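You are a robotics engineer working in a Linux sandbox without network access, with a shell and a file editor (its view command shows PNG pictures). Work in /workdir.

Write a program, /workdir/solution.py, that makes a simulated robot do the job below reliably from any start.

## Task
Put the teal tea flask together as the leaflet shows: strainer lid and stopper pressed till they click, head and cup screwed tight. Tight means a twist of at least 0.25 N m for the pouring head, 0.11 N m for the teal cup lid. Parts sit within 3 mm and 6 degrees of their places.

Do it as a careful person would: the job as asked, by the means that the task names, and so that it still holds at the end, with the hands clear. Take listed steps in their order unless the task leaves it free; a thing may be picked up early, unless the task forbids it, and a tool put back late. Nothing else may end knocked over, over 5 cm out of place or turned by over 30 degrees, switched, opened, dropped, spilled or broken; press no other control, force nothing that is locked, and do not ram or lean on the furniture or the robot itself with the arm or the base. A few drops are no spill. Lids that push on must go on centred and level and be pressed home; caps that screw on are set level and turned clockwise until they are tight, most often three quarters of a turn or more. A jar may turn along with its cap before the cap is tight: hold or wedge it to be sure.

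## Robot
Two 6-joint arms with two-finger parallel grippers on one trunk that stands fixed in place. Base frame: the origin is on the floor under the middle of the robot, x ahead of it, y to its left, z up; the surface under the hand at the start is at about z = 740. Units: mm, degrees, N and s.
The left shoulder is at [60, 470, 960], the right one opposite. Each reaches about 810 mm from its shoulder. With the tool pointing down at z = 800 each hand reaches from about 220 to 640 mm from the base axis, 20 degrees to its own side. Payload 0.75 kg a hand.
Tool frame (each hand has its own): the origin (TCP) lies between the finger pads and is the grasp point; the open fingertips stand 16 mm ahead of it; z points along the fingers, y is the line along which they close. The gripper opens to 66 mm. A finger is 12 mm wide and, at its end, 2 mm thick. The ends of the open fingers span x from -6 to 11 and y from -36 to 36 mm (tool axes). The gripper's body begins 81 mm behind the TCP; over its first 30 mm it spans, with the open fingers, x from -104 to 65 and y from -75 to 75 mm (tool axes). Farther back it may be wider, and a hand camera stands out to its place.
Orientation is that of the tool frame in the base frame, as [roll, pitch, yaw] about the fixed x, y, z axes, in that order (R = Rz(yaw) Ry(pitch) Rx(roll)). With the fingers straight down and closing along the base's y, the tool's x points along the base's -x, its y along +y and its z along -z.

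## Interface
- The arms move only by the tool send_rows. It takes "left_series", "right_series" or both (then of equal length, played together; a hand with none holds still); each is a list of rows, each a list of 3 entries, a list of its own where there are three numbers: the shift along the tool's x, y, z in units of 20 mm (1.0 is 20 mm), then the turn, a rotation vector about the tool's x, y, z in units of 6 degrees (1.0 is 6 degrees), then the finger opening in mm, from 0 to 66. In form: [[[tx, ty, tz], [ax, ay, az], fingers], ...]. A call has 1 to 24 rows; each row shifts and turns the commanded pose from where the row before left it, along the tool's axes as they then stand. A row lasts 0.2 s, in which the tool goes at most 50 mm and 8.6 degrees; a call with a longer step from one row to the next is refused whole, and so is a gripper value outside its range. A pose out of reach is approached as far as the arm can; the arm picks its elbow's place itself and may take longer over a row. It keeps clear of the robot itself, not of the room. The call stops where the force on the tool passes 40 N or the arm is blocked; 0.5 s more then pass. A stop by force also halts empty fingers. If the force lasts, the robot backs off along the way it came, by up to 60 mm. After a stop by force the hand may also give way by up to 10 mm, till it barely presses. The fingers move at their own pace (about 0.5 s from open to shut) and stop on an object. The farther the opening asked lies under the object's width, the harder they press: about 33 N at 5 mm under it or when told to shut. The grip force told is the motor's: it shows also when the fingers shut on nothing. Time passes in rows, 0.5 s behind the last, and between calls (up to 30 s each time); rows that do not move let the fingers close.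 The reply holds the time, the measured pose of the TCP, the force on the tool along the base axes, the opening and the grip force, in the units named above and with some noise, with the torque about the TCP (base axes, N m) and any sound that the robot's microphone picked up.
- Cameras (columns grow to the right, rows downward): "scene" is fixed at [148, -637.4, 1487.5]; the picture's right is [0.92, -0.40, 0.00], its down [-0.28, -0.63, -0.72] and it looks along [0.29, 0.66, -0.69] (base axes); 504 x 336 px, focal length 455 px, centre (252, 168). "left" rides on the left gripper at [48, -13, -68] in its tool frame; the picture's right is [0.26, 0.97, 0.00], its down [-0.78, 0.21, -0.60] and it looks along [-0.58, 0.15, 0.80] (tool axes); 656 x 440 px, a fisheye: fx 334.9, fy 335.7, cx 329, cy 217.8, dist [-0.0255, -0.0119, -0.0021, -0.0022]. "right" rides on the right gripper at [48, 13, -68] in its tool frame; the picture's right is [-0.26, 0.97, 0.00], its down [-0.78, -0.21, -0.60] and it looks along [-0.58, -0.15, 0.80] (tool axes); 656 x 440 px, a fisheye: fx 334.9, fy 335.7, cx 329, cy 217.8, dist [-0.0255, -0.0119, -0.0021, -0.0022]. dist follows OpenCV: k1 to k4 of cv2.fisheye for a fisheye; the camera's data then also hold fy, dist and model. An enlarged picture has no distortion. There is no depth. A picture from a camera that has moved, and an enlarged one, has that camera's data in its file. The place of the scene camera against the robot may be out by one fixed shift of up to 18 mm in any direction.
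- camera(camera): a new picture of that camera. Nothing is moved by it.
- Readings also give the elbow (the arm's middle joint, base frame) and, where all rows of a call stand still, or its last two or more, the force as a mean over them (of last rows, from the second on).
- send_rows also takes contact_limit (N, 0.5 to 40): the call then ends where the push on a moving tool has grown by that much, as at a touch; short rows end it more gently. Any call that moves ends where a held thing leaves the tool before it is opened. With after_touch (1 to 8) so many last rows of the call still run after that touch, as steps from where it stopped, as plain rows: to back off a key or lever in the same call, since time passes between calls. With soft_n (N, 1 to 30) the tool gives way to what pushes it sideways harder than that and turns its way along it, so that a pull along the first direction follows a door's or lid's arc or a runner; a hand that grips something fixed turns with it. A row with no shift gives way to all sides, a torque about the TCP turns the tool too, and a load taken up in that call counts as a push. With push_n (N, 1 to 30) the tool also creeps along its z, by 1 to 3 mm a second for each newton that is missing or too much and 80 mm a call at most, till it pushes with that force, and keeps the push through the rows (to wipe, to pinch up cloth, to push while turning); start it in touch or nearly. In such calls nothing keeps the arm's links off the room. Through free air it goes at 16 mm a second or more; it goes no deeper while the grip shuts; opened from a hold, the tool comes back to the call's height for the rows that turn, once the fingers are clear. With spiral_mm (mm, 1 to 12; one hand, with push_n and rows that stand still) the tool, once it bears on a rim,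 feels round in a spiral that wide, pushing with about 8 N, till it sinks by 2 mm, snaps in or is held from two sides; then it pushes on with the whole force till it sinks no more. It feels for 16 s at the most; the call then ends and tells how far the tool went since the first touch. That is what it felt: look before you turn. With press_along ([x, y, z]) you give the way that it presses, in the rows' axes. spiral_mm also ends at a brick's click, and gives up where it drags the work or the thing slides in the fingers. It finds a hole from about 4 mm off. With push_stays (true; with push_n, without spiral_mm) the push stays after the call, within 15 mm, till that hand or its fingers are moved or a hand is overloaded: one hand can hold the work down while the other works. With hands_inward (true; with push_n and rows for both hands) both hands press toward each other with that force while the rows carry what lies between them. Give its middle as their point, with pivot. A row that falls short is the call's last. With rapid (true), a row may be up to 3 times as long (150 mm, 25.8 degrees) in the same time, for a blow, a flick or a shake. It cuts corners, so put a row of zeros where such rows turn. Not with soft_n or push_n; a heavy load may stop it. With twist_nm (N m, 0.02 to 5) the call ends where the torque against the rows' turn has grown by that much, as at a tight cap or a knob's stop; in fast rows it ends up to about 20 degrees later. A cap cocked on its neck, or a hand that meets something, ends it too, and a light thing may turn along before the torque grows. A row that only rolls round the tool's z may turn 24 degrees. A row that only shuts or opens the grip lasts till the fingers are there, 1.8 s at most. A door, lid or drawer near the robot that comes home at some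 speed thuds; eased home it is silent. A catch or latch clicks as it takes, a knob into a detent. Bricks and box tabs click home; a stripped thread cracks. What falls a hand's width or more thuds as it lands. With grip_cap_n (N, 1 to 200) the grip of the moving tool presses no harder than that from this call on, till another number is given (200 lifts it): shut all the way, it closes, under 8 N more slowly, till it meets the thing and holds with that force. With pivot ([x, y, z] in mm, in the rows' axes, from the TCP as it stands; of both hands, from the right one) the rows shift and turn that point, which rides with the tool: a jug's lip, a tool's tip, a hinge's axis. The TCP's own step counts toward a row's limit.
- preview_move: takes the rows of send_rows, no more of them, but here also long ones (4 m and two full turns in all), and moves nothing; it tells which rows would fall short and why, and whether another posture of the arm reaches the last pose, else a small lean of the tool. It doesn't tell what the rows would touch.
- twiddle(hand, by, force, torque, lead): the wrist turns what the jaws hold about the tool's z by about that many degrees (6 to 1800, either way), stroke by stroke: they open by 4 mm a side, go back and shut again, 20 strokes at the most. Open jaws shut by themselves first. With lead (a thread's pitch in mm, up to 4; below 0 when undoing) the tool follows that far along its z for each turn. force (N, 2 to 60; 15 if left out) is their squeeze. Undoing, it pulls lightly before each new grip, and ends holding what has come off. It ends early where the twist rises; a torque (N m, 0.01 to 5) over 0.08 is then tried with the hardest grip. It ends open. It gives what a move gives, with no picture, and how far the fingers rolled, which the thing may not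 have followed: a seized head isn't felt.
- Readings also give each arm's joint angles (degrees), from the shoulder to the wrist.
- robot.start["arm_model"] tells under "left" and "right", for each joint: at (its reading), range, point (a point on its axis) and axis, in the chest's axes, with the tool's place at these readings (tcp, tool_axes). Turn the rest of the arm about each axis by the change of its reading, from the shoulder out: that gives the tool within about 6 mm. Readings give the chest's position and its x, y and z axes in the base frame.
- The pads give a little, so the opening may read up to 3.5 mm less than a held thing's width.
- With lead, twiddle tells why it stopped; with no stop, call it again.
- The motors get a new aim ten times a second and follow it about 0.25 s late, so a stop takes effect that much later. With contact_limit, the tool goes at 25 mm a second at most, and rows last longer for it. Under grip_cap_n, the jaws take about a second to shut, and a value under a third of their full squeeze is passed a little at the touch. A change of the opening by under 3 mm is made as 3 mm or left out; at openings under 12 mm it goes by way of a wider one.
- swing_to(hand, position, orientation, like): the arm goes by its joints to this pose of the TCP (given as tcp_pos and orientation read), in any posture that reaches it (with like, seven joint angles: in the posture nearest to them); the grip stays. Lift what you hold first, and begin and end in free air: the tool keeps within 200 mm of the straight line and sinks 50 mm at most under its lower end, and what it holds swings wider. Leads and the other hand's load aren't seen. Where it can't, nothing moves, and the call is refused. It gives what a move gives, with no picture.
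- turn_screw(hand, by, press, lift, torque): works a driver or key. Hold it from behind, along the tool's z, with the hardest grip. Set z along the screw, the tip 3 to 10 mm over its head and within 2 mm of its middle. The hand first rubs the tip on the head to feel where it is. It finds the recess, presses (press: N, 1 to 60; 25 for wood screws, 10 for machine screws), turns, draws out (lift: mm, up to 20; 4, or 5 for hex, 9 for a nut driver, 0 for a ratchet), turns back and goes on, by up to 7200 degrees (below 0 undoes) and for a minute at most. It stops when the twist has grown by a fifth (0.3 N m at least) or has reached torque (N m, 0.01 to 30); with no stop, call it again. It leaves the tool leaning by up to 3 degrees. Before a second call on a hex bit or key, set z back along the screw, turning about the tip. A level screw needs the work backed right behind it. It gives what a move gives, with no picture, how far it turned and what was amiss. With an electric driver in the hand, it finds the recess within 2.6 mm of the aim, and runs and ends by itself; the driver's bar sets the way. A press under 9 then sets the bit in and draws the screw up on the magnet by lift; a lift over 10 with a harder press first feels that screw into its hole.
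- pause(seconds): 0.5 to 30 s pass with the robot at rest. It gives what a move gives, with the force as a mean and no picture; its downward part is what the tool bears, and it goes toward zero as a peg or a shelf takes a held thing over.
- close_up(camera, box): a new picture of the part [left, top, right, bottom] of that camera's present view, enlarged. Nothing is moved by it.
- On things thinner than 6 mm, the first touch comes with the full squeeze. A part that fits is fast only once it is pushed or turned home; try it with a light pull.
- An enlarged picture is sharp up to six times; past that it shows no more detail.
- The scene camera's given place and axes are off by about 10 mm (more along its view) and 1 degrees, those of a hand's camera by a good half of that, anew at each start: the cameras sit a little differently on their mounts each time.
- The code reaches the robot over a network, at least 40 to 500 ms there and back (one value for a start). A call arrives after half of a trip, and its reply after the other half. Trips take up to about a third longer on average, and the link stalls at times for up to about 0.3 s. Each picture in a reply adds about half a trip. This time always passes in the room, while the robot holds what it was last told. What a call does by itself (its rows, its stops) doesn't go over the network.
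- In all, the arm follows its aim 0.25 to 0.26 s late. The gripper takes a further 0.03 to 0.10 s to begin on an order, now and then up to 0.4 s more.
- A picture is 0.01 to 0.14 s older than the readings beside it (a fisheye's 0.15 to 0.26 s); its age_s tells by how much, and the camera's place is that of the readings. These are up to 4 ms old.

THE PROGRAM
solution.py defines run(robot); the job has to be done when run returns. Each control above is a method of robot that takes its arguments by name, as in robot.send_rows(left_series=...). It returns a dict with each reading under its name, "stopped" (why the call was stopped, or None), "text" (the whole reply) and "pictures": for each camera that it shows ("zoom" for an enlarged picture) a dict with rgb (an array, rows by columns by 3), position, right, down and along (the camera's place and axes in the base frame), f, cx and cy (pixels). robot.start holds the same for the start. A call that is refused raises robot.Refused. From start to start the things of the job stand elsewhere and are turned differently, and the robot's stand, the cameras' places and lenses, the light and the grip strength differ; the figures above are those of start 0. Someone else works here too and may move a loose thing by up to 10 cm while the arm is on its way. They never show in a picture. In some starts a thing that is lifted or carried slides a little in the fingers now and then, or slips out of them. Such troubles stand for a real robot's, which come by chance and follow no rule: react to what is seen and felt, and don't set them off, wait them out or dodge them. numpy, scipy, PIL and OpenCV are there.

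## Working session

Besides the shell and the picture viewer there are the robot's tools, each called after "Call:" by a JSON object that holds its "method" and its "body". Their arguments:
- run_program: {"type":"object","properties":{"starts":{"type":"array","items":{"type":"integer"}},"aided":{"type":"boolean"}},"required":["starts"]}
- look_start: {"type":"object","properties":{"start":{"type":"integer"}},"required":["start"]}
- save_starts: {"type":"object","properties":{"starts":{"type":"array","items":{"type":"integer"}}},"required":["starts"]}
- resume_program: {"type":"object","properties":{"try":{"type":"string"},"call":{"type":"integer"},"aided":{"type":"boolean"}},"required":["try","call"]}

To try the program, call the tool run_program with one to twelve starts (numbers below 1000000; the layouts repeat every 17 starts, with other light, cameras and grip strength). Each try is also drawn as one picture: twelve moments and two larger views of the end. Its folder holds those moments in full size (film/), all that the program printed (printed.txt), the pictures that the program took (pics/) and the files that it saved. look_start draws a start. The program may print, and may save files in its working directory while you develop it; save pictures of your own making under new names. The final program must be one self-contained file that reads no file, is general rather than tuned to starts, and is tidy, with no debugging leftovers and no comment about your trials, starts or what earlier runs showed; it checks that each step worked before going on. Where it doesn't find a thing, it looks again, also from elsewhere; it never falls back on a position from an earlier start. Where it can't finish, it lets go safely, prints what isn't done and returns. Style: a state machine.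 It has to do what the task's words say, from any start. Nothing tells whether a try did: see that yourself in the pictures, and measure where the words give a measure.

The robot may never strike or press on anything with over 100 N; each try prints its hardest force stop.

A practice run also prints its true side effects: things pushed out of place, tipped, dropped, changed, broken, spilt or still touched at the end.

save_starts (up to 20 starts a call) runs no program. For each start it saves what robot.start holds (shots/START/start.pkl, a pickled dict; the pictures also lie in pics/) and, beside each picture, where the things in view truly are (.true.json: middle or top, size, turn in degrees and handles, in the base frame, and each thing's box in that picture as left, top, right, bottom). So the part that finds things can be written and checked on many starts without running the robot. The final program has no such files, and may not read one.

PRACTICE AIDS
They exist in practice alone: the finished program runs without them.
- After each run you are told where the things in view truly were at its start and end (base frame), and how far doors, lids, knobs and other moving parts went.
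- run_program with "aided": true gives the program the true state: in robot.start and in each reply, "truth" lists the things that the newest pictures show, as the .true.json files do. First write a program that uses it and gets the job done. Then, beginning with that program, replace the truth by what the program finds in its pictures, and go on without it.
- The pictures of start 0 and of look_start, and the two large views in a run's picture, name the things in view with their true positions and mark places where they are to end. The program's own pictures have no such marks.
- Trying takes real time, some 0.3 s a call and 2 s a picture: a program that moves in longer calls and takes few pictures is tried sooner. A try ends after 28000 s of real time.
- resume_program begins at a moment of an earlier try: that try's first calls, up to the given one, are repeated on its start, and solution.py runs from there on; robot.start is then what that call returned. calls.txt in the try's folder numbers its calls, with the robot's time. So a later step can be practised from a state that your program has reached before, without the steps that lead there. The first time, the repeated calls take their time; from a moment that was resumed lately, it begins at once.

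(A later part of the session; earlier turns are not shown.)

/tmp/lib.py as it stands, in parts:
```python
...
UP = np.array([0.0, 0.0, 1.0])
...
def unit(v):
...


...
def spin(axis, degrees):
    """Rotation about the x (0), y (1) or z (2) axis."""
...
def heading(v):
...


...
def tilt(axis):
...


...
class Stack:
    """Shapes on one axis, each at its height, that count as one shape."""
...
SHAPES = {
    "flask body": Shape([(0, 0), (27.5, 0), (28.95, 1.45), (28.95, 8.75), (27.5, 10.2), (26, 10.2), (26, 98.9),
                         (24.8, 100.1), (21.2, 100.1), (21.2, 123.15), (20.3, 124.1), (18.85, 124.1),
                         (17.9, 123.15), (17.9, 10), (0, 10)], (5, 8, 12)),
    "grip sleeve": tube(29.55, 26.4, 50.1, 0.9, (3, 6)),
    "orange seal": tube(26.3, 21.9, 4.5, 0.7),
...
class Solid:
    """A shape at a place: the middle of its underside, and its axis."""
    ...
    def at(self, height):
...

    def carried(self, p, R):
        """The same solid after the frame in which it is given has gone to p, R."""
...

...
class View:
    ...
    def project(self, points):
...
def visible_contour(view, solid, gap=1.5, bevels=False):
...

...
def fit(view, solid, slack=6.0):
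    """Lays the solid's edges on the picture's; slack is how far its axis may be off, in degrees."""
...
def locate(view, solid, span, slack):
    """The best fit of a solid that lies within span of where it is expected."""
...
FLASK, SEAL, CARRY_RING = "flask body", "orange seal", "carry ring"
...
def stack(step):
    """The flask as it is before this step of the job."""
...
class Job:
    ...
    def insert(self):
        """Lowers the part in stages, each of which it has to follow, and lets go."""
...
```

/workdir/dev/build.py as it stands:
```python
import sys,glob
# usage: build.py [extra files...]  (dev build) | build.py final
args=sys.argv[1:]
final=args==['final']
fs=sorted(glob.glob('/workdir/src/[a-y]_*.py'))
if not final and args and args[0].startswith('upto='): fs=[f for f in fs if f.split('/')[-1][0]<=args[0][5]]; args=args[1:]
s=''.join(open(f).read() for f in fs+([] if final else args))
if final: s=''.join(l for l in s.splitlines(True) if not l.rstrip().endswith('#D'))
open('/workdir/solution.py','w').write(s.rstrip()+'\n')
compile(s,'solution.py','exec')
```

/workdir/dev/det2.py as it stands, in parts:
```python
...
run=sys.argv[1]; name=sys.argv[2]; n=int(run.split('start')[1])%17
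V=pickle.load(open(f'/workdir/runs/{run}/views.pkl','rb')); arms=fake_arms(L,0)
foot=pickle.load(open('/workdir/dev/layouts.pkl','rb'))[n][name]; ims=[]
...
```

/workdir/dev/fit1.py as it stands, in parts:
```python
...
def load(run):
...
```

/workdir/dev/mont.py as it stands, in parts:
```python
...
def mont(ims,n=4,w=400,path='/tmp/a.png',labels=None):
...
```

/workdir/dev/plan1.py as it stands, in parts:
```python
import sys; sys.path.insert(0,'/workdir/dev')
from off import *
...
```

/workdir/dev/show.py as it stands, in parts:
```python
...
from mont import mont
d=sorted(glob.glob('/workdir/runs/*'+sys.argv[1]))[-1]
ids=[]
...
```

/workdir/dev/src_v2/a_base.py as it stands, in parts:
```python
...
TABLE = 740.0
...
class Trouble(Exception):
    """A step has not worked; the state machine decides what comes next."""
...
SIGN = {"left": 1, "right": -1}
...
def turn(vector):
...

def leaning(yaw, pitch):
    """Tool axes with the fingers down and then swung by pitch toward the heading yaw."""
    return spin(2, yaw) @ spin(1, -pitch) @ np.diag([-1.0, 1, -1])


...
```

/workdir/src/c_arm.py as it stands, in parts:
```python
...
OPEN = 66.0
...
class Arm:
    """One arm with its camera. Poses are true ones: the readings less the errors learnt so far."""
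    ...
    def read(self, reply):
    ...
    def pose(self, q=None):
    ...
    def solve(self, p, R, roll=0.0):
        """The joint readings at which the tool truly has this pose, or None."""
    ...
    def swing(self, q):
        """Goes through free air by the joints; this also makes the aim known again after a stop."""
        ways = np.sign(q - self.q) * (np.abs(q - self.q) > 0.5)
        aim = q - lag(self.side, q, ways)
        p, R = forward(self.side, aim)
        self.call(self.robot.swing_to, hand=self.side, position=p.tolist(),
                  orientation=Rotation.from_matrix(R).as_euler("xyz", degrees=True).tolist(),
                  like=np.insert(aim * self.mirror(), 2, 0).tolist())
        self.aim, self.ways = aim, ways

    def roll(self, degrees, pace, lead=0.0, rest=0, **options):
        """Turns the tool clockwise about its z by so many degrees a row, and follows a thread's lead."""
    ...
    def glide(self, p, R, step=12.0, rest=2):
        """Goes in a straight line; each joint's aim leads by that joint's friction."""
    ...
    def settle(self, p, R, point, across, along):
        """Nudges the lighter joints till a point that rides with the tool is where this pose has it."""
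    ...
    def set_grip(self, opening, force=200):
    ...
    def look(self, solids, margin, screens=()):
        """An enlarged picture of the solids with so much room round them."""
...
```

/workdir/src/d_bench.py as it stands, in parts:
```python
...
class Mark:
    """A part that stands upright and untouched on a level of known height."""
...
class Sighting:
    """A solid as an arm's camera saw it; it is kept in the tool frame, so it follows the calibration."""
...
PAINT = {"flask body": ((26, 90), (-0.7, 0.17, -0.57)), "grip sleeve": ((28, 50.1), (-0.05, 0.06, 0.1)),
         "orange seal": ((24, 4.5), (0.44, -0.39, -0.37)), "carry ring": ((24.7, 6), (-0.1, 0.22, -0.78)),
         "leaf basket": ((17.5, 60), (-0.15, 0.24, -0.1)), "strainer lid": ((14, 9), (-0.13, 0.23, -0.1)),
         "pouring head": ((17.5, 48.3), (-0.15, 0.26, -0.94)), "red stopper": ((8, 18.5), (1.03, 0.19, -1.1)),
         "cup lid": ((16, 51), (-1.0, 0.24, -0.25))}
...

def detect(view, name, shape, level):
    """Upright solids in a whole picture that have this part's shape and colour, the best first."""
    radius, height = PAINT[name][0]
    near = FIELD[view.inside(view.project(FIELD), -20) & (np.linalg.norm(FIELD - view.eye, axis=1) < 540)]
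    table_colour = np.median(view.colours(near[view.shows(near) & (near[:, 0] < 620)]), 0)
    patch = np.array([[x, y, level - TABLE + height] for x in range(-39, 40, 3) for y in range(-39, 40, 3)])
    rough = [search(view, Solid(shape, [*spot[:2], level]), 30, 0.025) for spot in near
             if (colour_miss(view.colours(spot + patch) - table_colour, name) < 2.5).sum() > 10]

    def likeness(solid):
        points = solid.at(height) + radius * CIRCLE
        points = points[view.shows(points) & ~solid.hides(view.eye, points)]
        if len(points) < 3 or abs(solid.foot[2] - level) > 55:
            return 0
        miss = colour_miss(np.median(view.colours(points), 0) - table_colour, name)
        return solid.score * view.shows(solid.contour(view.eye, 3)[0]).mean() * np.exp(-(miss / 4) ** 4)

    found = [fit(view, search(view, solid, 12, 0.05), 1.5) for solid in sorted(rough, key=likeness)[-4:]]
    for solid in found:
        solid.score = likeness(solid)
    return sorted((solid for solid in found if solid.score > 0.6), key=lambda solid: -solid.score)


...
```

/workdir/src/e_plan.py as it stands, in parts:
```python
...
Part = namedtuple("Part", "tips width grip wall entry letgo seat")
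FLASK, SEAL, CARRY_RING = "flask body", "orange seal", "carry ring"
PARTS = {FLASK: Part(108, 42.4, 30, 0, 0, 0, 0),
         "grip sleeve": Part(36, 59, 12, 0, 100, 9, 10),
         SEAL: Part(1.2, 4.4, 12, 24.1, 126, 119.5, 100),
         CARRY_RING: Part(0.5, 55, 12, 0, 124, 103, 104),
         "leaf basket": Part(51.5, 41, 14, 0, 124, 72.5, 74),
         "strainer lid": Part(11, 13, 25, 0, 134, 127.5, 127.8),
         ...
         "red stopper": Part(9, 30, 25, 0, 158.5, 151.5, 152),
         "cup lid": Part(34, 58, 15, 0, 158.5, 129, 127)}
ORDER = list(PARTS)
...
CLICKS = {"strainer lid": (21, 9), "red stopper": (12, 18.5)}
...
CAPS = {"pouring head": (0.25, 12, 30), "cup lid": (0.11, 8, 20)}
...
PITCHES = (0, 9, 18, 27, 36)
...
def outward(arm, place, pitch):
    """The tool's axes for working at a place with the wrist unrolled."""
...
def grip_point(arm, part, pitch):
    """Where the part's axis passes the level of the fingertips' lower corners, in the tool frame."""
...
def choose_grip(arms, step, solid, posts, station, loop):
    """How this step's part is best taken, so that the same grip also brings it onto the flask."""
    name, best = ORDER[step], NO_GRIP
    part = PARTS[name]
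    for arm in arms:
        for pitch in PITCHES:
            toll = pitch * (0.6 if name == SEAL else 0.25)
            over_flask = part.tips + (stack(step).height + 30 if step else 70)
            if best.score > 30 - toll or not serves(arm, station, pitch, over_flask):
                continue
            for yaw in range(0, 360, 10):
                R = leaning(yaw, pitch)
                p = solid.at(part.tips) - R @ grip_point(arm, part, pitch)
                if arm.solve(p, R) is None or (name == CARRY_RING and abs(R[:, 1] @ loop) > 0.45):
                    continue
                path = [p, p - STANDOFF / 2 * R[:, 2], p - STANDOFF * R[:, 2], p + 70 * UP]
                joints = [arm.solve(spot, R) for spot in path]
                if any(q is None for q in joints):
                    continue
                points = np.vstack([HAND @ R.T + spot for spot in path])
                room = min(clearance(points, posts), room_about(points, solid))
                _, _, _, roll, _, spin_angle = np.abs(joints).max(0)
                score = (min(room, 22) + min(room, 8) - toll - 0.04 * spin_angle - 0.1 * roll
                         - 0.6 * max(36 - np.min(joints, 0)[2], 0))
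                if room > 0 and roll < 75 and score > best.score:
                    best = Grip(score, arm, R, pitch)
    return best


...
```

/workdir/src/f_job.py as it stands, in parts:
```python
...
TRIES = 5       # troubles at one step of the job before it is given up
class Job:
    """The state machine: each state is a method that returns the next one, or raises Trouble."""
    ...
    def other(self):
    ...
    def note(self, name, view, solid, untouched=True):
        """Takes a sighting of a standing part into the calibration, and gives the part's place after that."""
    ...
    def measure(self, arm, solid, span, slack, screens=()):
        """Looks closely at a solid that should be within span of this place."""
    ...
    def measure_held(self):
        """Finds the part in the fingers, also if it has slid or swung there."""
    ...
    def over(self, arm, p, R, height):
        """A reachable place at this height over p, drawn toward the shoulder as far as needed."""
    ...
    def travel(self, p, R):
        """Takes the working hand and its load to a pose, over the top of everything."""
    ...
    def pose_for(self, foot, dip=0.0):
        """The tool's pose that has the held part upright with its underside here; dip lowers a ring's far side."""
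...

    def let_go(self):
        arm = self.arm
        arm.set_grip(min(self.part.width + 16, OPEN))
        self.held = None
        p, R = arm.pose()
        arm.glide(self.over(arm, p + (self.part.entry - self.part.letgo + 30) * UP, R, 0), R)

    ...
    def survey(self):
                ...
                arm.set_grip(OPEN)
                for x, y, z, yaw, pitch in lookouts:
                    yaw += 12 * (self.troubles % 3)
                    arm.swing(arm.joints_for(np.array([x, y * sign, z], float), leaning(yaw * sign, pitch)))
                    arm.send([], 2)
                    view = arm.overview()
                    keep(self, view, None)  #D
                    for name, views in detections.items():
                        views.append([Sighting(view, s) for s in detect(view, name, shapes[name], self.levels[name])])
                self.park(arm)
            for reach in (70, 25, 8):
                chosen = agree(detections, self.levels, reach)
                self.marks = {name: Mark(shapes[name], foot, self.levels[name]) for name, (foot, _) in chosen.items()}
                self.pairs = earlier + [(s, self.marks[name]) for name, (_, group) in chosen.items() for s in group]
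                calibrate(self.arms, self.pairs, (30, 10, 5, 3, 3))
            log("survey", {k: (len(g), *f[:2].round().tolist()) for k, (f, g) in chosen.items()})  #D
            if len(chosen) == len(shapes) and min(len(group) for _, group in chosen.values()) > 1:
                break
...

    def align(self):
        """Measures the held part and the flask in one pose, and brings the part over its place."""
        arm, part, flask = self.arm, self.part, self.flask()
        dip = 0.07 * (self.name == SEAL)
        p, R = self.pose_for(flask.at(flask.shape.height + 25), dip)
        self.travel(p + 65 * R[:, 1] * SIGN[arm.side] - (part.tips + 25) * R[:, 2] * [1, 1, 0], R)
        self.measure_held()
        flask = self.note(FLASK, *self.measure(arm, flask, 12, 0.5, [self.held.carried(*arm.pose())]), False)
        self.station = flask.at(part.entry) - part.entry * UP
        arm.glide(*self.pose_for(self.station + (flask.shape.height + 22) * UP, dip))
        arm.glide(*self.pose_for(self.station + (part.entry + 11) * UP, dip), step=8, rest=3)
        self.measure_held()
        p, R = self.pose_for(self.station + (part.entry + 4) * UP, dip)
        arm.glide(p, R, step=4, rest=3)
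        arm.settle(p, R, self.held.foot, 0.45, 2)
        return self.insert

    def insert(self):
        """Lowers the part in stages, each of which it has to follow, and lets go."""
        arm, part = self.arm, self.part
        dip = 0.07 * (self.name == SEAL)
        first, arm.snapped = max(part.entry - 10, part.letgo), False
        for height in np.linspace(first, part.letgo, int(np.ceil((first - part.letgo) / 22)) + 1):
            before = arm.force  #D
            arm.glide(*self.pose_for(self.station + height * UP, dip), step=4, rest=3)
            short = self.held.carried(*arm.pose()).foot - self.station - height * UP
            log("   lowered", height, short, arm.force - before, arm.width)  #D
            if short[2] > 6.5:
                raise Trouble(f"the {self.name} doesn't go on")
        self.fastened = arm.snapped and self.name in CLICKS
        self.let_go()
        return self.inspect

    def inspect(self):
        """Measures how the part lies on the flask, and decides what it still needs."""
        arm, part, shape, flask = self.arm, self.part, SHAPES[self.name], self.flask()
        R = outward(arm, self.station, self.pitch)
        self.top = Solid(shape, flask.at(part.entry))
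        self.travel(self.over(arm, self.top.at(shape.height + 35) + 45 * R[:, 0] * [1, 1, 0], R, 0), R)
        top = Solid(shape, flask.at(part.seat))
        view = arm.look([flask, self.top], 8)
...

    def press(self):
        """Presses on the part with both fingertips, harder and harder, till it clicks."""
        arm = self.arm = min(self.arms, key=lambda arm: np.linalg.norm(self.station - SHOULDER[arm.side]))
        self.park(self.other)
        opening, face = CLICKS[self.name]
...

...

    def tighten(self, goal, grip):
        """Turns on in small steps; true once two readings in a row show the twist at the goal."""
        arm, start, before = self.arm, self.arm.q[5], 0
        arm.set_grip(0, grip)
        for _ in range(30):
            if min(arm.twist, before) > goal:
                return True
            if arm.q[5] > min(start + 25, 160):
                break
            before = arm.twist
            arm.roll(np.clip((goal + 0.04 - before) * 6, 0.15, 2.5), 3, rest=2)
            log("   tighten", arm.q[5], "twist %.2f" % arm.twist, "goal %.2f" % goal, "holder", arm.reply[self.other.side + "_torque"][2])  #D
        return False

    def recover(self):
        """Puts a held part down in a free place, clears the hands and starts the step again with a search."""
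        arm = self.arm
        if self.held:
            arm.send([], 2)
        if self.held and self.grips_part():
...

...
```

```bash
cd /workdir && cat > dev/lab.py <<'E'
"""offline helper: from lab import *; V=views('024_start3'); view,solid=mk(V[i])"""
import sys,glob,pickle,types,time,os
_src=''.join(open(f).read() for f in sorted(glob.glob('/workdir/src/[a-x]_*.py')))
exec(compile(_src,'src','exec'))
np.set_printoptions(linewidth=220, suppress=True, precision=2)
def log(*a): pass
def shot(*a): pass
def keep(*a): pass
sys.path.insert(0,'/workdir/dev')
from mont import mont
def views(run): return pickle.load(open(sorted(glob.glob('/workdir/runs/*'+run))[-1]+'/views.pkl','rb'))
def pic(V,n): return [v for v in V if v['n']==n and 'dist' not in v['pic']][0]
def mkarm(side):
    a=Arm.__new__(Arm); a.side=side; a.errors=np.zeros(11); a.mount=np.zeros(6); return a
def mk(v,arm=None):
    a=arm or mkarm(v['side']); a.errors=v['errors']; a.mount=v['mount']; a.q=v['q']; a.width=v['width']
    p=dict(v['pic']); p['rgb']=cv2.imdecode(p['rgb'],1); w=v['what']
    shape=SHAPES[w] if isinstance(w,str) else Stack([(SHAPES[n],h) for n,h in w])
    s=Solid(shape,v['foot'],v['axis']); s.score=v['score']
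    return a.view(p),s
def draw(view,solids,label=''):
    im=np.ascontiguousarray(view.picture['rgb']).copy()
    for s in solids:
        pts=visible_contour(view,s,2)[0]
        for u in view.project(pts) if len(pts) else (): cv2.circle(im,(int(round(u[0])),int(round(u[1]))),1,(255,255,0),-1)
    cv2.putText(im,label,(4,24),0,.7,(0,255,0),2,cv2.LINE_AA)
    S=max(im.shape[:2]); return cv2.copyMakeBorder(im,0,S-im.shape[0],0,S-im.shape[1],cv2.BORDER_CONSTANT)
E
cat > /tmp/t2.py <<'E'
import sys; sys.path.insert(0,'/workdir/dev')
from lab import *
V=views('024_start3'); ims=[]
for n in (15,16,22):
    view,_=mk(pic(V,n)); fl=locate(view,Solid(stack(2),[278.5,18,739.4]),5,.5); view.screens+= [fl]
    t=time.time(); res=[]
    for yaw in range(0,360,45):
        d=spin(2,yaw)[:,0]; ax=unit(UP+0.5*d)
        s=locate(view,Solid(SHAPES[SEAL],fl.at(119)+3.5*d-2.2*ax,ax),4,10); res.append(s)
    s=max(res,key=lambda s:s.score); print(n,fl.score,[round(r.score,2) for r in res],s.middle-fl.foot,tilt(s.axis),heading(s.axis),time.time()-t)
    ims.append(draw(view,[s],'%.2f'%s.score))
mont(ims,3,500)
E
python3 /tmp/t2.py
```

```text
15 0.8396349413298566 [np.float64(0.25), np.float64(0.37), np.float64(0.44), np.float64(0.42), np.float64(0.6), np.float64(0.91), np.float64(0.24), np.float64(0.25)] [ -3.27  -3.19 118.83] 34.84519129411819 -144.5508571175497 0.5866014957427979
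16 0.8273809523809523 [np.float64(0.42), np.float64(0.37), np.float64(0.55), np.float64(0.52), np.float64(0.46), np.float64(0.6), np.float64(0.39), np.float64(0.24)] [ -1.2   -7.68 108.93] 30.959362130442337 -136.25811198577279 0.5739142894744873
22 0.7512388503468781 [np.float64(0.46), np.float64(0.33), np.float64(0.58), np.float64(0.58), np.float64(0.31), np.float64(0.53), np.float64(0.52), np.float64(0.25)] [-1.06 -2.46 98.9 ] 25.709319384237077 136.82426865236516 0.6204464435577393
```

View /tmp/a.png

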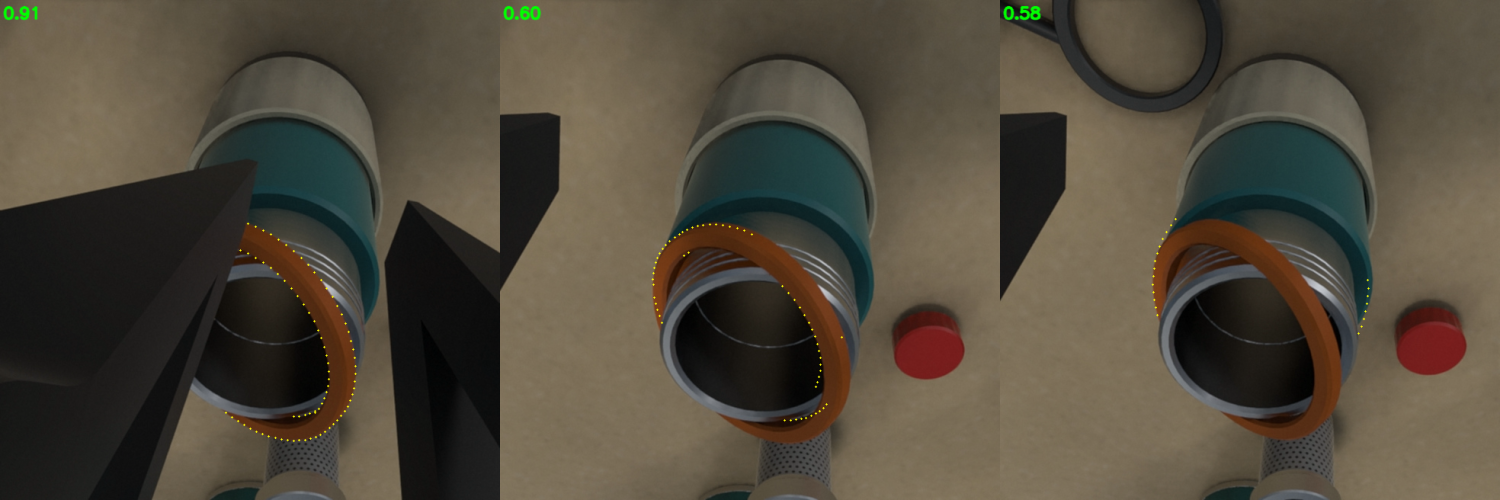

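```bash
cd /workdir && cp -r src dev/src_v3 && python3 - <<'E'
import re
def sub(f,a,b,n=1):
    s=open(f).read(); assert s.count(a)>=1,(f,a); open(f,'w').write(s.replace(a,b) if n==0 else s.replace(a,b,n))
c='src/c_arm.py'; f='src/f_job.py'; e='src/e_plan.py'; d='src/d_bench.py'; a='src/a_base.py'
sub(c,'''        """Goes through free air by the joints; this also makes the aim known again after a stop."""
''','''        """Goes through free air by the joints; this also makes the aim known again after a stop."""
        if abs(q[4] - self.q[4]) > 100:     # so long a swing of the wrist bows too far for one go
            self.swing(max((self.q + share * (q - self.q) for share in (0.4, 0.6)), key=lambda mid: abs(mid[4])))
''')
sub(a,'''def leaning(yaw, pitch):''','''def toward(axis):
    """The least rotation that takes the upright to this axis."""
    return turn(np.cross(UP, axis) / np.sinc(tilt(axis) / 180))


def leaning(yaw, pitch):''')
# grips on cocked parts
sub(e,'''    part = PARTS[name]
    for arm in arms:
        for pitch in PITCHES:''','''    part, lean = PARTS[name], toward(solid.axis) if tilt(solid.axis) > 4 else np.eye(3)
    for arm in arms:
        for pitch in PITCHES:''')
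sub(e,'''                R = leaning(yaw, pitch)
                p = solid.at(part.tips) - R @ grip_point(arm, part, pitch)
                if arm.solve(p, R) is None or (name == CARRY_RING and abs(R[:, 1] @ loop) > 0.45):
                    continue
''','''                R = lean @ leaning(yaw, pitch)
                p = solid.at(part.tips) - R @ grip_point(arm, part, pitch)
                if arm.solve(p, R) is None or (name == CARRY_RING and abs(R[:, 1] @ loop) > 0.45):
                    continue
                if name == SEAL and R[2, 1] * SIGN[arm.side] > 0.1 - 0.9 * np.radians(tilt(solid.axis)):
                    continue    # a cocked seal is pinched at its high side
''')
# detection of the flask by the paint of any member
sub(d,'''def detect(view, name, shape, level):
    """Upright solids in a whole picture that have this part's shape and colour, the best first."""
    radius, height = PAINT[name][0]
''','''def detect(view, name, shape, level, raised=0):
    """Upright solids in a whole picture that have this shape and, so far raised, this part's colour; the best first."""
    radius, height = np.add(PAINT[name][0], (0, raised))
''')
sub(f,'''                        views.append([Sighting(view, s) for s in detect(view, name, shapes[name], self.levels[name])])
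''','''                        found = detect(view, name, shapes[name], self.levels[name])
                        for step in (self.step - 1, self.step) if name == FLASK and self.step > 5 else ():
                            found += detect(view, ORDER[step], stack(step + 1), TABLE, PARTS[ORDER[step]].seat)
                        views.append([Sighting(view, solid) for solid in sorted(found, key=lambda s: -s.score)])
''')
sub(d,'''this part's colour; the best first."""''','''this part's colour."""''')
sub(d,'''    return sorted((solid for solid in found if solid.score > 0.6), key=lambda solid: -solid.score)''','''    return [solid for solid in found if solid.score > 0.6]''')
s=open(f).read()
i=s.index('    def align(self):'); j=s.index('    def press(self):')
s=s[:i]+'''    def align(self):
        """Measures the held part and the flask in one pose, and brings the part over its place."""
        arm, part, flask = self.arm, self.part, self.flask()
        p, R = self.pose_for(flask.at(flask.shape.height + 25))
        self.travel(p + 65 * R[:, 1] * SIGN[arm.side] - (part.tips + 25) * R[:, 2] * [1, 1, 0], R)
        self.measure_held()
        flask = self.note(FLASK, *self.measure(arm, flask, 12, 0.5, [self.held.carried(*arm.pose())]), False)
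        self.station = flask.at(part.entry) - part.entry * UP
        arm.glide(*self.pose_for(self.station + (flask.shape.height + 22) * UP))
        if self.name == SEAL:
            return self.hook
        arm.glide(*self.pose_for(self.station + (part.entry + 13) * UP), step=8, rest=3)
        self.measure_held()
        self.bring(part.entry + 4, 0.45, 2)
        return self.insert

    def bring(self, height, across, along, beyond=0.0, dip=0.0):
        """Brings the held part's underside to this height over the station, or so far beyond it from the fingers."""
        away = unit(self.arm.pose()[1][:, 1] * [1, 1, 0]) * SIGN[self.arm.side]
        p, R = self.pose_for(self.station + height * UP + beyond * away, dip)
        self.arm.glide(p, R, step=4, rest=3)
        self.arm.settle(p, R, self.held.foot, across, along)

    def hook(self):
        """Dips the soft seal's far side behind the neck, draws it against the neck and lays its near side over."""
        rim = self.part.entry
        self.bring(rim + 14, 2, 3, 3, 0.3)
        self.measure_held()
        self.bring(rim + 9, 0.7, 2, 3, 0.3)
        self.bring(rim - 0.5, 1, 1.2, 3, 0.3)
        free = self.held
        self.measure_held()
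        bend, self.held = np.degrees(np.arccos(min(free.axis @ self.held.axis, 1))), free
        log("   hook bend", bend)  #D
        if bend > 8:
            raise Trouble("the seal has caught on the rim")
        self.bring(rim - 0.5, 0.8, 1.5, -1.2, 0.3)
        self.arm.glide(*self.pose_for(self.held.carried(*self.arm.pose()).foot * [1, 1, 0] + (TABLE + self.part.letgo) * UP  #D
                                      - 0.8 * self.arm.pose()[1][:, 1] * SIGN[self.arm.side] * [1, 1, 0], 0.12), step=2, rest=3)  #D
        log("   hooked", self.held.carried(*self.arm.pose()).foot - self.station, self.arm.pose()[1][:, 1] * SIGN[self.arm.side])  #D
        shot(self.arm.look([self.held.carried(*self.arm.pose())], 14), [self.held.carried(*self.arm.pose())], "hooked")  #D
        self.let_go()
        return self.inspect

    def insert(self):
        """Lowers the part in stages, and lets go where it belongs or where it is well on and goes no farther."""
        arm, part = self.arm, self.part
        first, arm.snapped = max(part.entry - 10, part.letgo), False
        for height in np.linspace(first, part.letgo, int(np.ceil((first - part.letgo) / 22)) + 1):
            before = arm.force  #D
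            arm.glide(*self.pose_for(self.station + height * UP), step=4, rest=3)
            short = self.held.carried(*arm.pose()).foot - self.station - height * UP
            log("   lowered", height, short, arm.force - before, arm.width)  #D
            if short[2] > 6 and height == first:
                raise Trouble(f"the {self.name} doesn't go on")
            if short[2] > 6:
                break
        self.fastened = arm.snapped and self.name in CLICKS
        self.let_go()
        return self.inspect

    def find_top(self, view, flask):
        """The part as it lies on the flask: in or over its place, or cocked on the neck."""
        part, shape = self.part, SHAPES[self.name]
        view.screens = view.screens + [flask]
        heights = np.linspace(part.seat, part.entry, int((part.entry - part.seat) / 12) + 3)
        fits = [fit(view, Solid(shape, flask.at(height)), 4) for height in heights]
        fits += [locate(view, Solid(shape, flask.at(height)), 6, 4) for height in (part.seat, part.entry)]
        if max(solid.score for solid in fits) < 0.8:
            fits += [fit(view, Solid(shape, flask.at(part.entry - drop) + shift * way, UP + slope * way), 8)
                     for way in CIRCLE for drop, shift, slope in ((3, 1, 0.2), (7.5, 3.3, 0.7))]
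        log("   fits", ["%.2f %.0f %.0f" % (s.score, s.foot[2] - flask.foot[2], tilt(s.axis)) for s in sorted(fits, key=lambda s: -s.score)[:4]])  #D
        whole = len(visible_contour(view, Solid(shape, flask.at(part.seat)))[0])
        return max(fits, key=lambda solid: solid.score * min(len(visible_contour(view, solid)[0]) / whole + 0.1, 1))

    def inspect(self):
        """Measures how the part lies on the flask, and decides what it still needs."""
        arm, part, shape, flask = self.arm, self.part, SHAPES[self.name], self.flask()
        R = outward(arm, self.station, self.pitch)
        self.top = Solid(shape, flask.at(part.entry))
        arm.set_grip(OPEN)
        self.travel(self.over(arm, self.top.at(shape.height + 35) + 45 * R[:, 0] * [1, 1, 0], R, 0), R)
        top = Solid(shape, flask.at(part.seat))
        view = arm.look([flask, self.top], 8)
        fingers = view.screens
        for _ in range(2):
            view.screens = fingers + [top]
            flask = locate(view, flask, 6, 0.5)
            view.screens = fingers
            top = self.find_top(view, flask)
        proud = top.foot[2] - flask.foot[2] - part.seat
        shot(view, [top], "inspect %.2f %.2f" % (flask.score, top.score))  #D
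        keep(self, view, top)  #D
        log("   inspect", flask.foot, "%.2f" % flask.score, top.foot - flask.at(part.seat), "tilt", tilt(top.axis), "%.2f" % top.score, self.fastened)  #D
        if flask.score < 0.45 or top.score < 0.62 or proud < -3.5:
            raise Trouble(f"the {self.name} isn't to be seen on the flask")
        self.top, self.station = top, np.r_[flask.foot[:2], TABLE]
        self.marks[FLASK] = Mark(flask.shape, flask.foot, TABLE)
        level, loose = tilt(top.axis) < 4, self.name in CLICKS or self.name in CAPS
        if level and proud < 2.3 and (self.fastened or not loose):
            return self.advance
        if self.fastened:
            self.fastened = False
            raise Trouble(f"the {self.name} isn't home")
        if level and self.name in CLICKS and proud < 4.2:
            return self.press
        if level and self.name in CAPS and proud < 8.5:
            return self.hold
        if self.name == SEAL and proud + 0.38 * tilt(top.axis) < 21:
            return self.advance     # it is all round the neck, and the carry ring takes it down
        self.troubles += 1
        return self.take if self.troubles < TRIES else self.give_up

'''+s[j:]
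i=s.index('    def tighten(self'); j=s.index('    def recover(self):')
s=s[:i]+'''    def tighten(self, goal, grip):
        """Turns on in small steps; true once the last three readings show the twist at the goal."""
        arm, start, twists = self.arm, self.arm.q[5], [0, 0, 0]
        arm.set_grip(0, grip)
        while np.mean(twists[-3:]) < goal:
            if arm.q[5] > min(start + 25, 160) or len(twists) > 25:
                return False
            arm.roll(np.clip((goal + 0.1 - twists[-1]) * 6, 0.4, 2.5), 3, rest=2)
            twists.append(arm.twist)
            log("   tighten", arm.q[5], "twist %.2f" % arm.twist, "goal %.2f" % goal, "holder", arm.reply[self.other.side + "_torque"][2], "grip", arm.reply[arm.side + "_grasp_force"], arm.width)  #D
        if self.name == "cup lid":  #D
            log(arm.reply["text"])  #D
            arm.set_grip(0)  #D
            for _ in range(10):  #D
                arm.roll(2.5, 3, rest=2)  #D
                log("   over", arm.q[5], "twist %.2f" % arm.twist, "holder", arm.reply[self.other.side + "_torque"][2], "grip", arm.reply[arm.side + "_grasp_force"], arm.width)  #D
        return True

'''+s[j:]
open(f,'w').write(s)
sub(e,'SEAL: Part(1.2, 4.4, 12, 24.1, 126, 119.5, 100)','SEAL: Part(1.2, 4.4, 12, 24.1, 124.1, 119.3, 100)')
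sub(e,'"cup lid": Part(34, 58, 15, 0, 158.5, 129, 127)','"cup lid": Part(34, 58, 15, 0, 158.5, 129, 126.6)')
E
cat > /tmp/t2.py <<'E'
import sys; sys.path.insert(0,'/workdir/dev')
import lab
from lab import *
lab.log=print
ims=[]
for run,ns in (('024_start3',(9,15,16,22)),('024_start0',(15,21,27,33,39,41,47,51,57,59,65))):
  V=views(run)
  for n in ns:
    v=pic(V,n); view,_=mk(v); j=Job.__new__(Job); j.step=v['step'] if n!=22 else 2
    t=time.time(); flask=Solid(stack(j.step),[279,19,740]); top=Solid(SHAPES[j.name],flask.at(j.part.seat)); fingers=view.screens
    for _ in range(2):
        view.screens=fingers+[top]; flask=locate(view,flask,6,.5); view.screens=fingers; top=j.find_top(view,flask)
    print(n,j.name,'%.2f %.2f'%(flask.score,top.score),top.foot-flask.at(j.part.seat),tilt(top.axis).round(1),round(time.time()-t,1))
    ims.append(draw(view,[top],'%.2f'%top.score))
mont(ims,5,340)
E
python3 /tmp/t2.py
```

```text
   fits ['0.90 29 1', '0.89 9 1', '0.81 11 2', '0.80 11 2']
   fits ['0.89 9 1', '0.89 29 1', '0.80 11 2', '0.80 11 2']
9 grip sleeve 0.91 0.89 [-0.01 -0.02 -0.54] 0.6 1.4
   fits ['0.91 117 35', '0.51 115 37', '0.47 96 2', '0.37 118 18']
   fits ['0.91 117 35', '0.50 115 37', '0.47 96 2', '0.36 114 1']
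15 orange seal 0.93 0.91 [-1.68 -1.82 16.96] 34.9 2.7
   fits ['0.90 117 35', '0.53 97 2', '0.50 96 2', '0.50 118 33']
   fits ['0.90 117 35', '0.57 97 2', '0.49 118 33', '0.49 97 2']
16 orange seal 0.92 0.90 [-1.89 -1.64 17.25] 34.8 3.1
   fits ['0.90 117 38', '0.55 120 35', '0.47 97 3', '0.44 97 2']
   fits ['0.90 117 38', '0.55 120 35', '0.49 96 2', '0.46 96 2']
22 orange seal 0.82 0.90 [-2.42 -2.04 16.98] 37.6 3.1
   fits ['0.96 28 1', '0.87 11 1', '0.81 8 2', '0.81 8 2']
   fits ['1.00 28 0', '0.87 11 1', '0.81 8 2', '0.81 8 2']
15 grip sleeve 0.92 0.87 [ 0.25 -0.29  0.56] 1.4 1.4
   fits ['1.00 104 0', '0.93 100 0', '0.93 100 0', '0.53 117 0']
   fits ['1.00 103 0', '0.93 100 0', '0.93 100 0', '0.53 117 0']
21 orange seal 0.87 0.93 [-0.73  0.29 -0.28] 0.2 0.8
   fits ['0.86 104 0', '0.86 104 0', '0.47 105 3', '0.31 110 1']
   fits ['0.86 104 0', '0.86 104 0', '0.47 105 3', '0.29 110 1']
27 carry ring 0.81 0.86 [ 0.1  -0.75  0.27] 0.4 1.1
   fits ['0.96 74 0', '0.96 74 0', '0.28 77 1', '0.18 123 2']
   fits ['0.96 74 0', '0.96 74 0', '0.28 77 1', '0.19 122 2']
33 leaf basket 0.80 0.96 [-0.7   0.36  0.13] 0.3 1.5
   fits ['0.91 129 0', '0.91 129 0', '0.91 129 0', '0.91 129 0']
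   fits ['0.91 130 0', '0.91 130 0', '0.91 130 0', '0.91 130 0']
39 strainer lid 0.77 0.91 [-0.8   0.39  2.17] 0.5 1.2
   fits ['0.92 128 0', '0.92 128 0', '0.92 128 0', '0.92 128 0']
   fits ['0.92 128 0', '0.92 128 0', '0.92 128 0', '0.91 128 0']
41 strainer lid 0.79 0.92 [0.03 0.31 0.44] 0.5 1.2
   fits ['0.90 116 0', '0.90 116 0', '0.61 117 2', '0.28 128 1']
   fits ['0.90 116 0', '0.90 116 0', '0.61 117 2', '0.27 128 1']
47 pouring head 0.92 0.90 [-0.16  0.63  5.69] 0.3 1.6
   fits ['0.93 111 0', '0.93 111 0', '0.93 111 0', '0.26 121 2']
   fits ['0.93 109 0', '0.93 109 0', '0.31 114 4', '0.26 120 2']
51 pouring head 0.84 0.93 [ 0.24  0.09 -1.1 ] 0.4 1.7
   fits ['0.94 154 0', '0.93 154 0', '0.93 154 0', '0.93 154 0']
   fits ['0.94 154 0', '0.94 154 0', '0.94 154 0', '0.93 154 0']
57 red stopper 0.90 0.94 [-0.16 -0.1   1.96] 0.2 1.3
   fits ['0.98 153 0', '0.98 153 0', '0.98 153 0', '0.98 153 0']
   fits ['0.98 153 0', '0.98 153 0', '0.98 153 0', '0.98 153 0']
59 red stopper 0.89 0.98 [-0.2   0.32  0.73] 0.4 1.3
   fits ['0.89 132 0', '0.89 132 0', '0.89 132 0', '0.89 132 0']
   fits ['0.89 131 0', '0.89 131 0', '0.88 131 0', '0.88 131 0']
65 cup lid 0.93 0.89 [-0.06 -0.04  4.79] 0.3 1.7
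```

```bash
cd /workdir && python3 - <<'E'
f='src/f_job.py'
def sub(f,a,b,n=1):
    s=open(f).read(); assert s.count(a)>=1,(f,a); open(f,'w').write(s.replace(a,b) if n==0 else s.replace(a,b,n))
s=open(f).read()
i=s.index('    def bring(self'); j=s.index('    def insert(self):')
s=s[:i]+'''    def hook(self):
        """Dips the soft seal's far side behind the neck, draws it against the neck and lays its near side over."""
        arm, rim = self.arm, self.part.entry
        arm.glide(*self.pose_over(rim + 16, 3, 0.3), step=6, rest=3)
        self.measure_held()
        self.bring(self.pose_over(rim + 9, 3, 0.3), 0.7, 2)
        self.bring(self.pose_over(rim - 0.5, 3, 0.3), 1, 1.2)
        free = self.held
        self.measure_held()
        bend, self.held = np.degrees(np.linalg.norm(free.axis - self.held.axis)), free
        log("   hook bend", bend)  #D
        if bend > 8:
            raise Trouble("the seal has caught on the rim")
        self.bring(self.pose_over(rim - 0.5, -1.2, 0.3), 0.8, 1.5)
        arm.glide(*self.pose_over(self.part.letgo, -2, 0.12), step=2, rest=3)
        log("   hooked", self.held.carried(*arm.pose()).foot - self.station, arm.pose()[1][:, 1] * SIGN[arm.side])  #D
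        shot(arm.look([self.held.carried(*arm.pose())], 14), [self.held.carried(*arm.pose())], "hooked")  #D
        self.let_go()
        return self.inspect

'''+s[j:]
open(f,'w').write(s)
sub(f,'''    def let_go(self):''','''    def pose_over(self, height, beyond=0.0, dip=0.0):
        """That pose for this height over the station, or so far beyond it as seen from the fingers."""
        away = outward(self.arm, self.station, 0)[:, 1] * SIGN[self.arm.side]
        return self.pose_for(self.station + height * UP + beyond * away, dip)

    def bring(self, pose, across, along):
        self.arm.glide(*pose, step=4, rest=3)
        self.arm.settle(*pose, self.held.foot, across, along)

    def let_go(self):''')
sub(f,'''        arm.glide(*self.pose_for(self.station + (flask.shape.height + 22) * UP))''','''        arm.glide(*self.pose_over(flask.shape.height + 22))''')
sub(f,'''        arm.glide(*self.pose_for(self.station + (part.entry + 13) * UP), step=8, rest=3)''','''        arm.glide(*self.pose_over(part.entry + 13), step=8, rest=3)''')
sub(f,'''self.bring(part.entry + 4, 0.45, 2)''','''self.bring(self.pose_over(part.entry + 4), 0.45, 2)''')
sub(f,'''arm.glide(*self.pose_for(self.station + height * UP), step=4, rest=3)''','''arm.glide(*self.pose_over(height), step=4, rest=3)''')
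s=open(f).read()
i=s.index('    def find_top(self'); j=s.index('    def inspect(self):')
s=s[:i]+'''    def find_top(self, view, flask):
        """The part as it lies on the flask: in or over its place, or cocked on the neck."""
        part, shape = self.part, SHAPES[self.name]
        view.screens = view.screens + [flask]
        whole = len(visible_contour(view, Solid(shape, flask.at(part.seat)))[0]) + 1

        def merit(solid):
            return solid.score * min(len(visible_contour(view, solid)[0]) / whole + 0.1, 1)

        heights = np.linspace(part.seat, part.entry, int((part.entry - part.seat) / 12) + 3)
        fits = [fit(view, Solid(shape, flask.at(height)), 4) for height in heights]
        fits += [locate(view, Solid(shape, flask.at(height)), 6, 4) for height in (part.seat, part.entry)]
        if max(map(merit, fits)) < 0.78:
            fits += [fit(view, Solid(shape, flask.at(part.entry - drop) + shift * way, UP + slope * way), 8)
                     for way in CIRCLE for drop, shift, slope in ((3, 1, 0.2), (7.5, 3.3, 0.7))]
        top = max(fits, key=merit)
        top.score = merit(top)
        return top

'''+s[j:]
open(f,'w').write(s)
sub(f,'''if level and proud < 2.3 and (self.fastened or not loose):''','''if level and (proud < 3.2 if self.fastened else proud < 2.3 and not loose):''')
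E
python3 dev/build.py dev/devlog.py && python3 /tmp/t2.py | tail -15
```

```text
9 grip sleeve 0.91 0.89 [-0.01 -0.02 -0.54] 0.6 1.4
15 orange seal 0.93 0.91 [-1.68 -1.82 16.96] 34.9 2.6
16 orange seal 0.92 0.90 [-1.89 -1.64 17.25] 34.8 3.1
22 orange seal 0.82 0.90 [-2.42 -2.04 16.98] 37.6 3.0
15 grip sleeve 0.92 0.77 [ 0.25 -0.29  0.56] 1.4 3.9
21 orange seal 0.87 0.93 [-0.73  0.29 -0.28] 0.2 0.8
27 carry ring 0.81 0.86 [ 0.1  -0.75  0.27] 0.4 1.1
33 leaf basket 0.80 0.96 [-0.7   0.36  0.13] 0.3 1.3
39 strainer lid 0.77 0.91 [-0.8   0.39  2.17] 0.5 1.1
41 strainer lid 0.79 0.92 [0.03 0.31 0.44] 0.5 1.2
47 pouring head 0.92 0.90 [-0.16  0.63  5.69] 0.3 1.5
51 pouring head 0.84 0.93 [ 0.24  0.09 -1.1 ] 0.4 1.6
57 red stopper 0.90 0.94 [-0.16 -0.1   1.96] 0.2 1.3
59 red stopper 0.89 0.98 [-0.2   0.32  0.73] 0.4 1.3
65 cup lid 0.93 0.89 [-0.06 -0.04  4.79] 0.3 1.7
```

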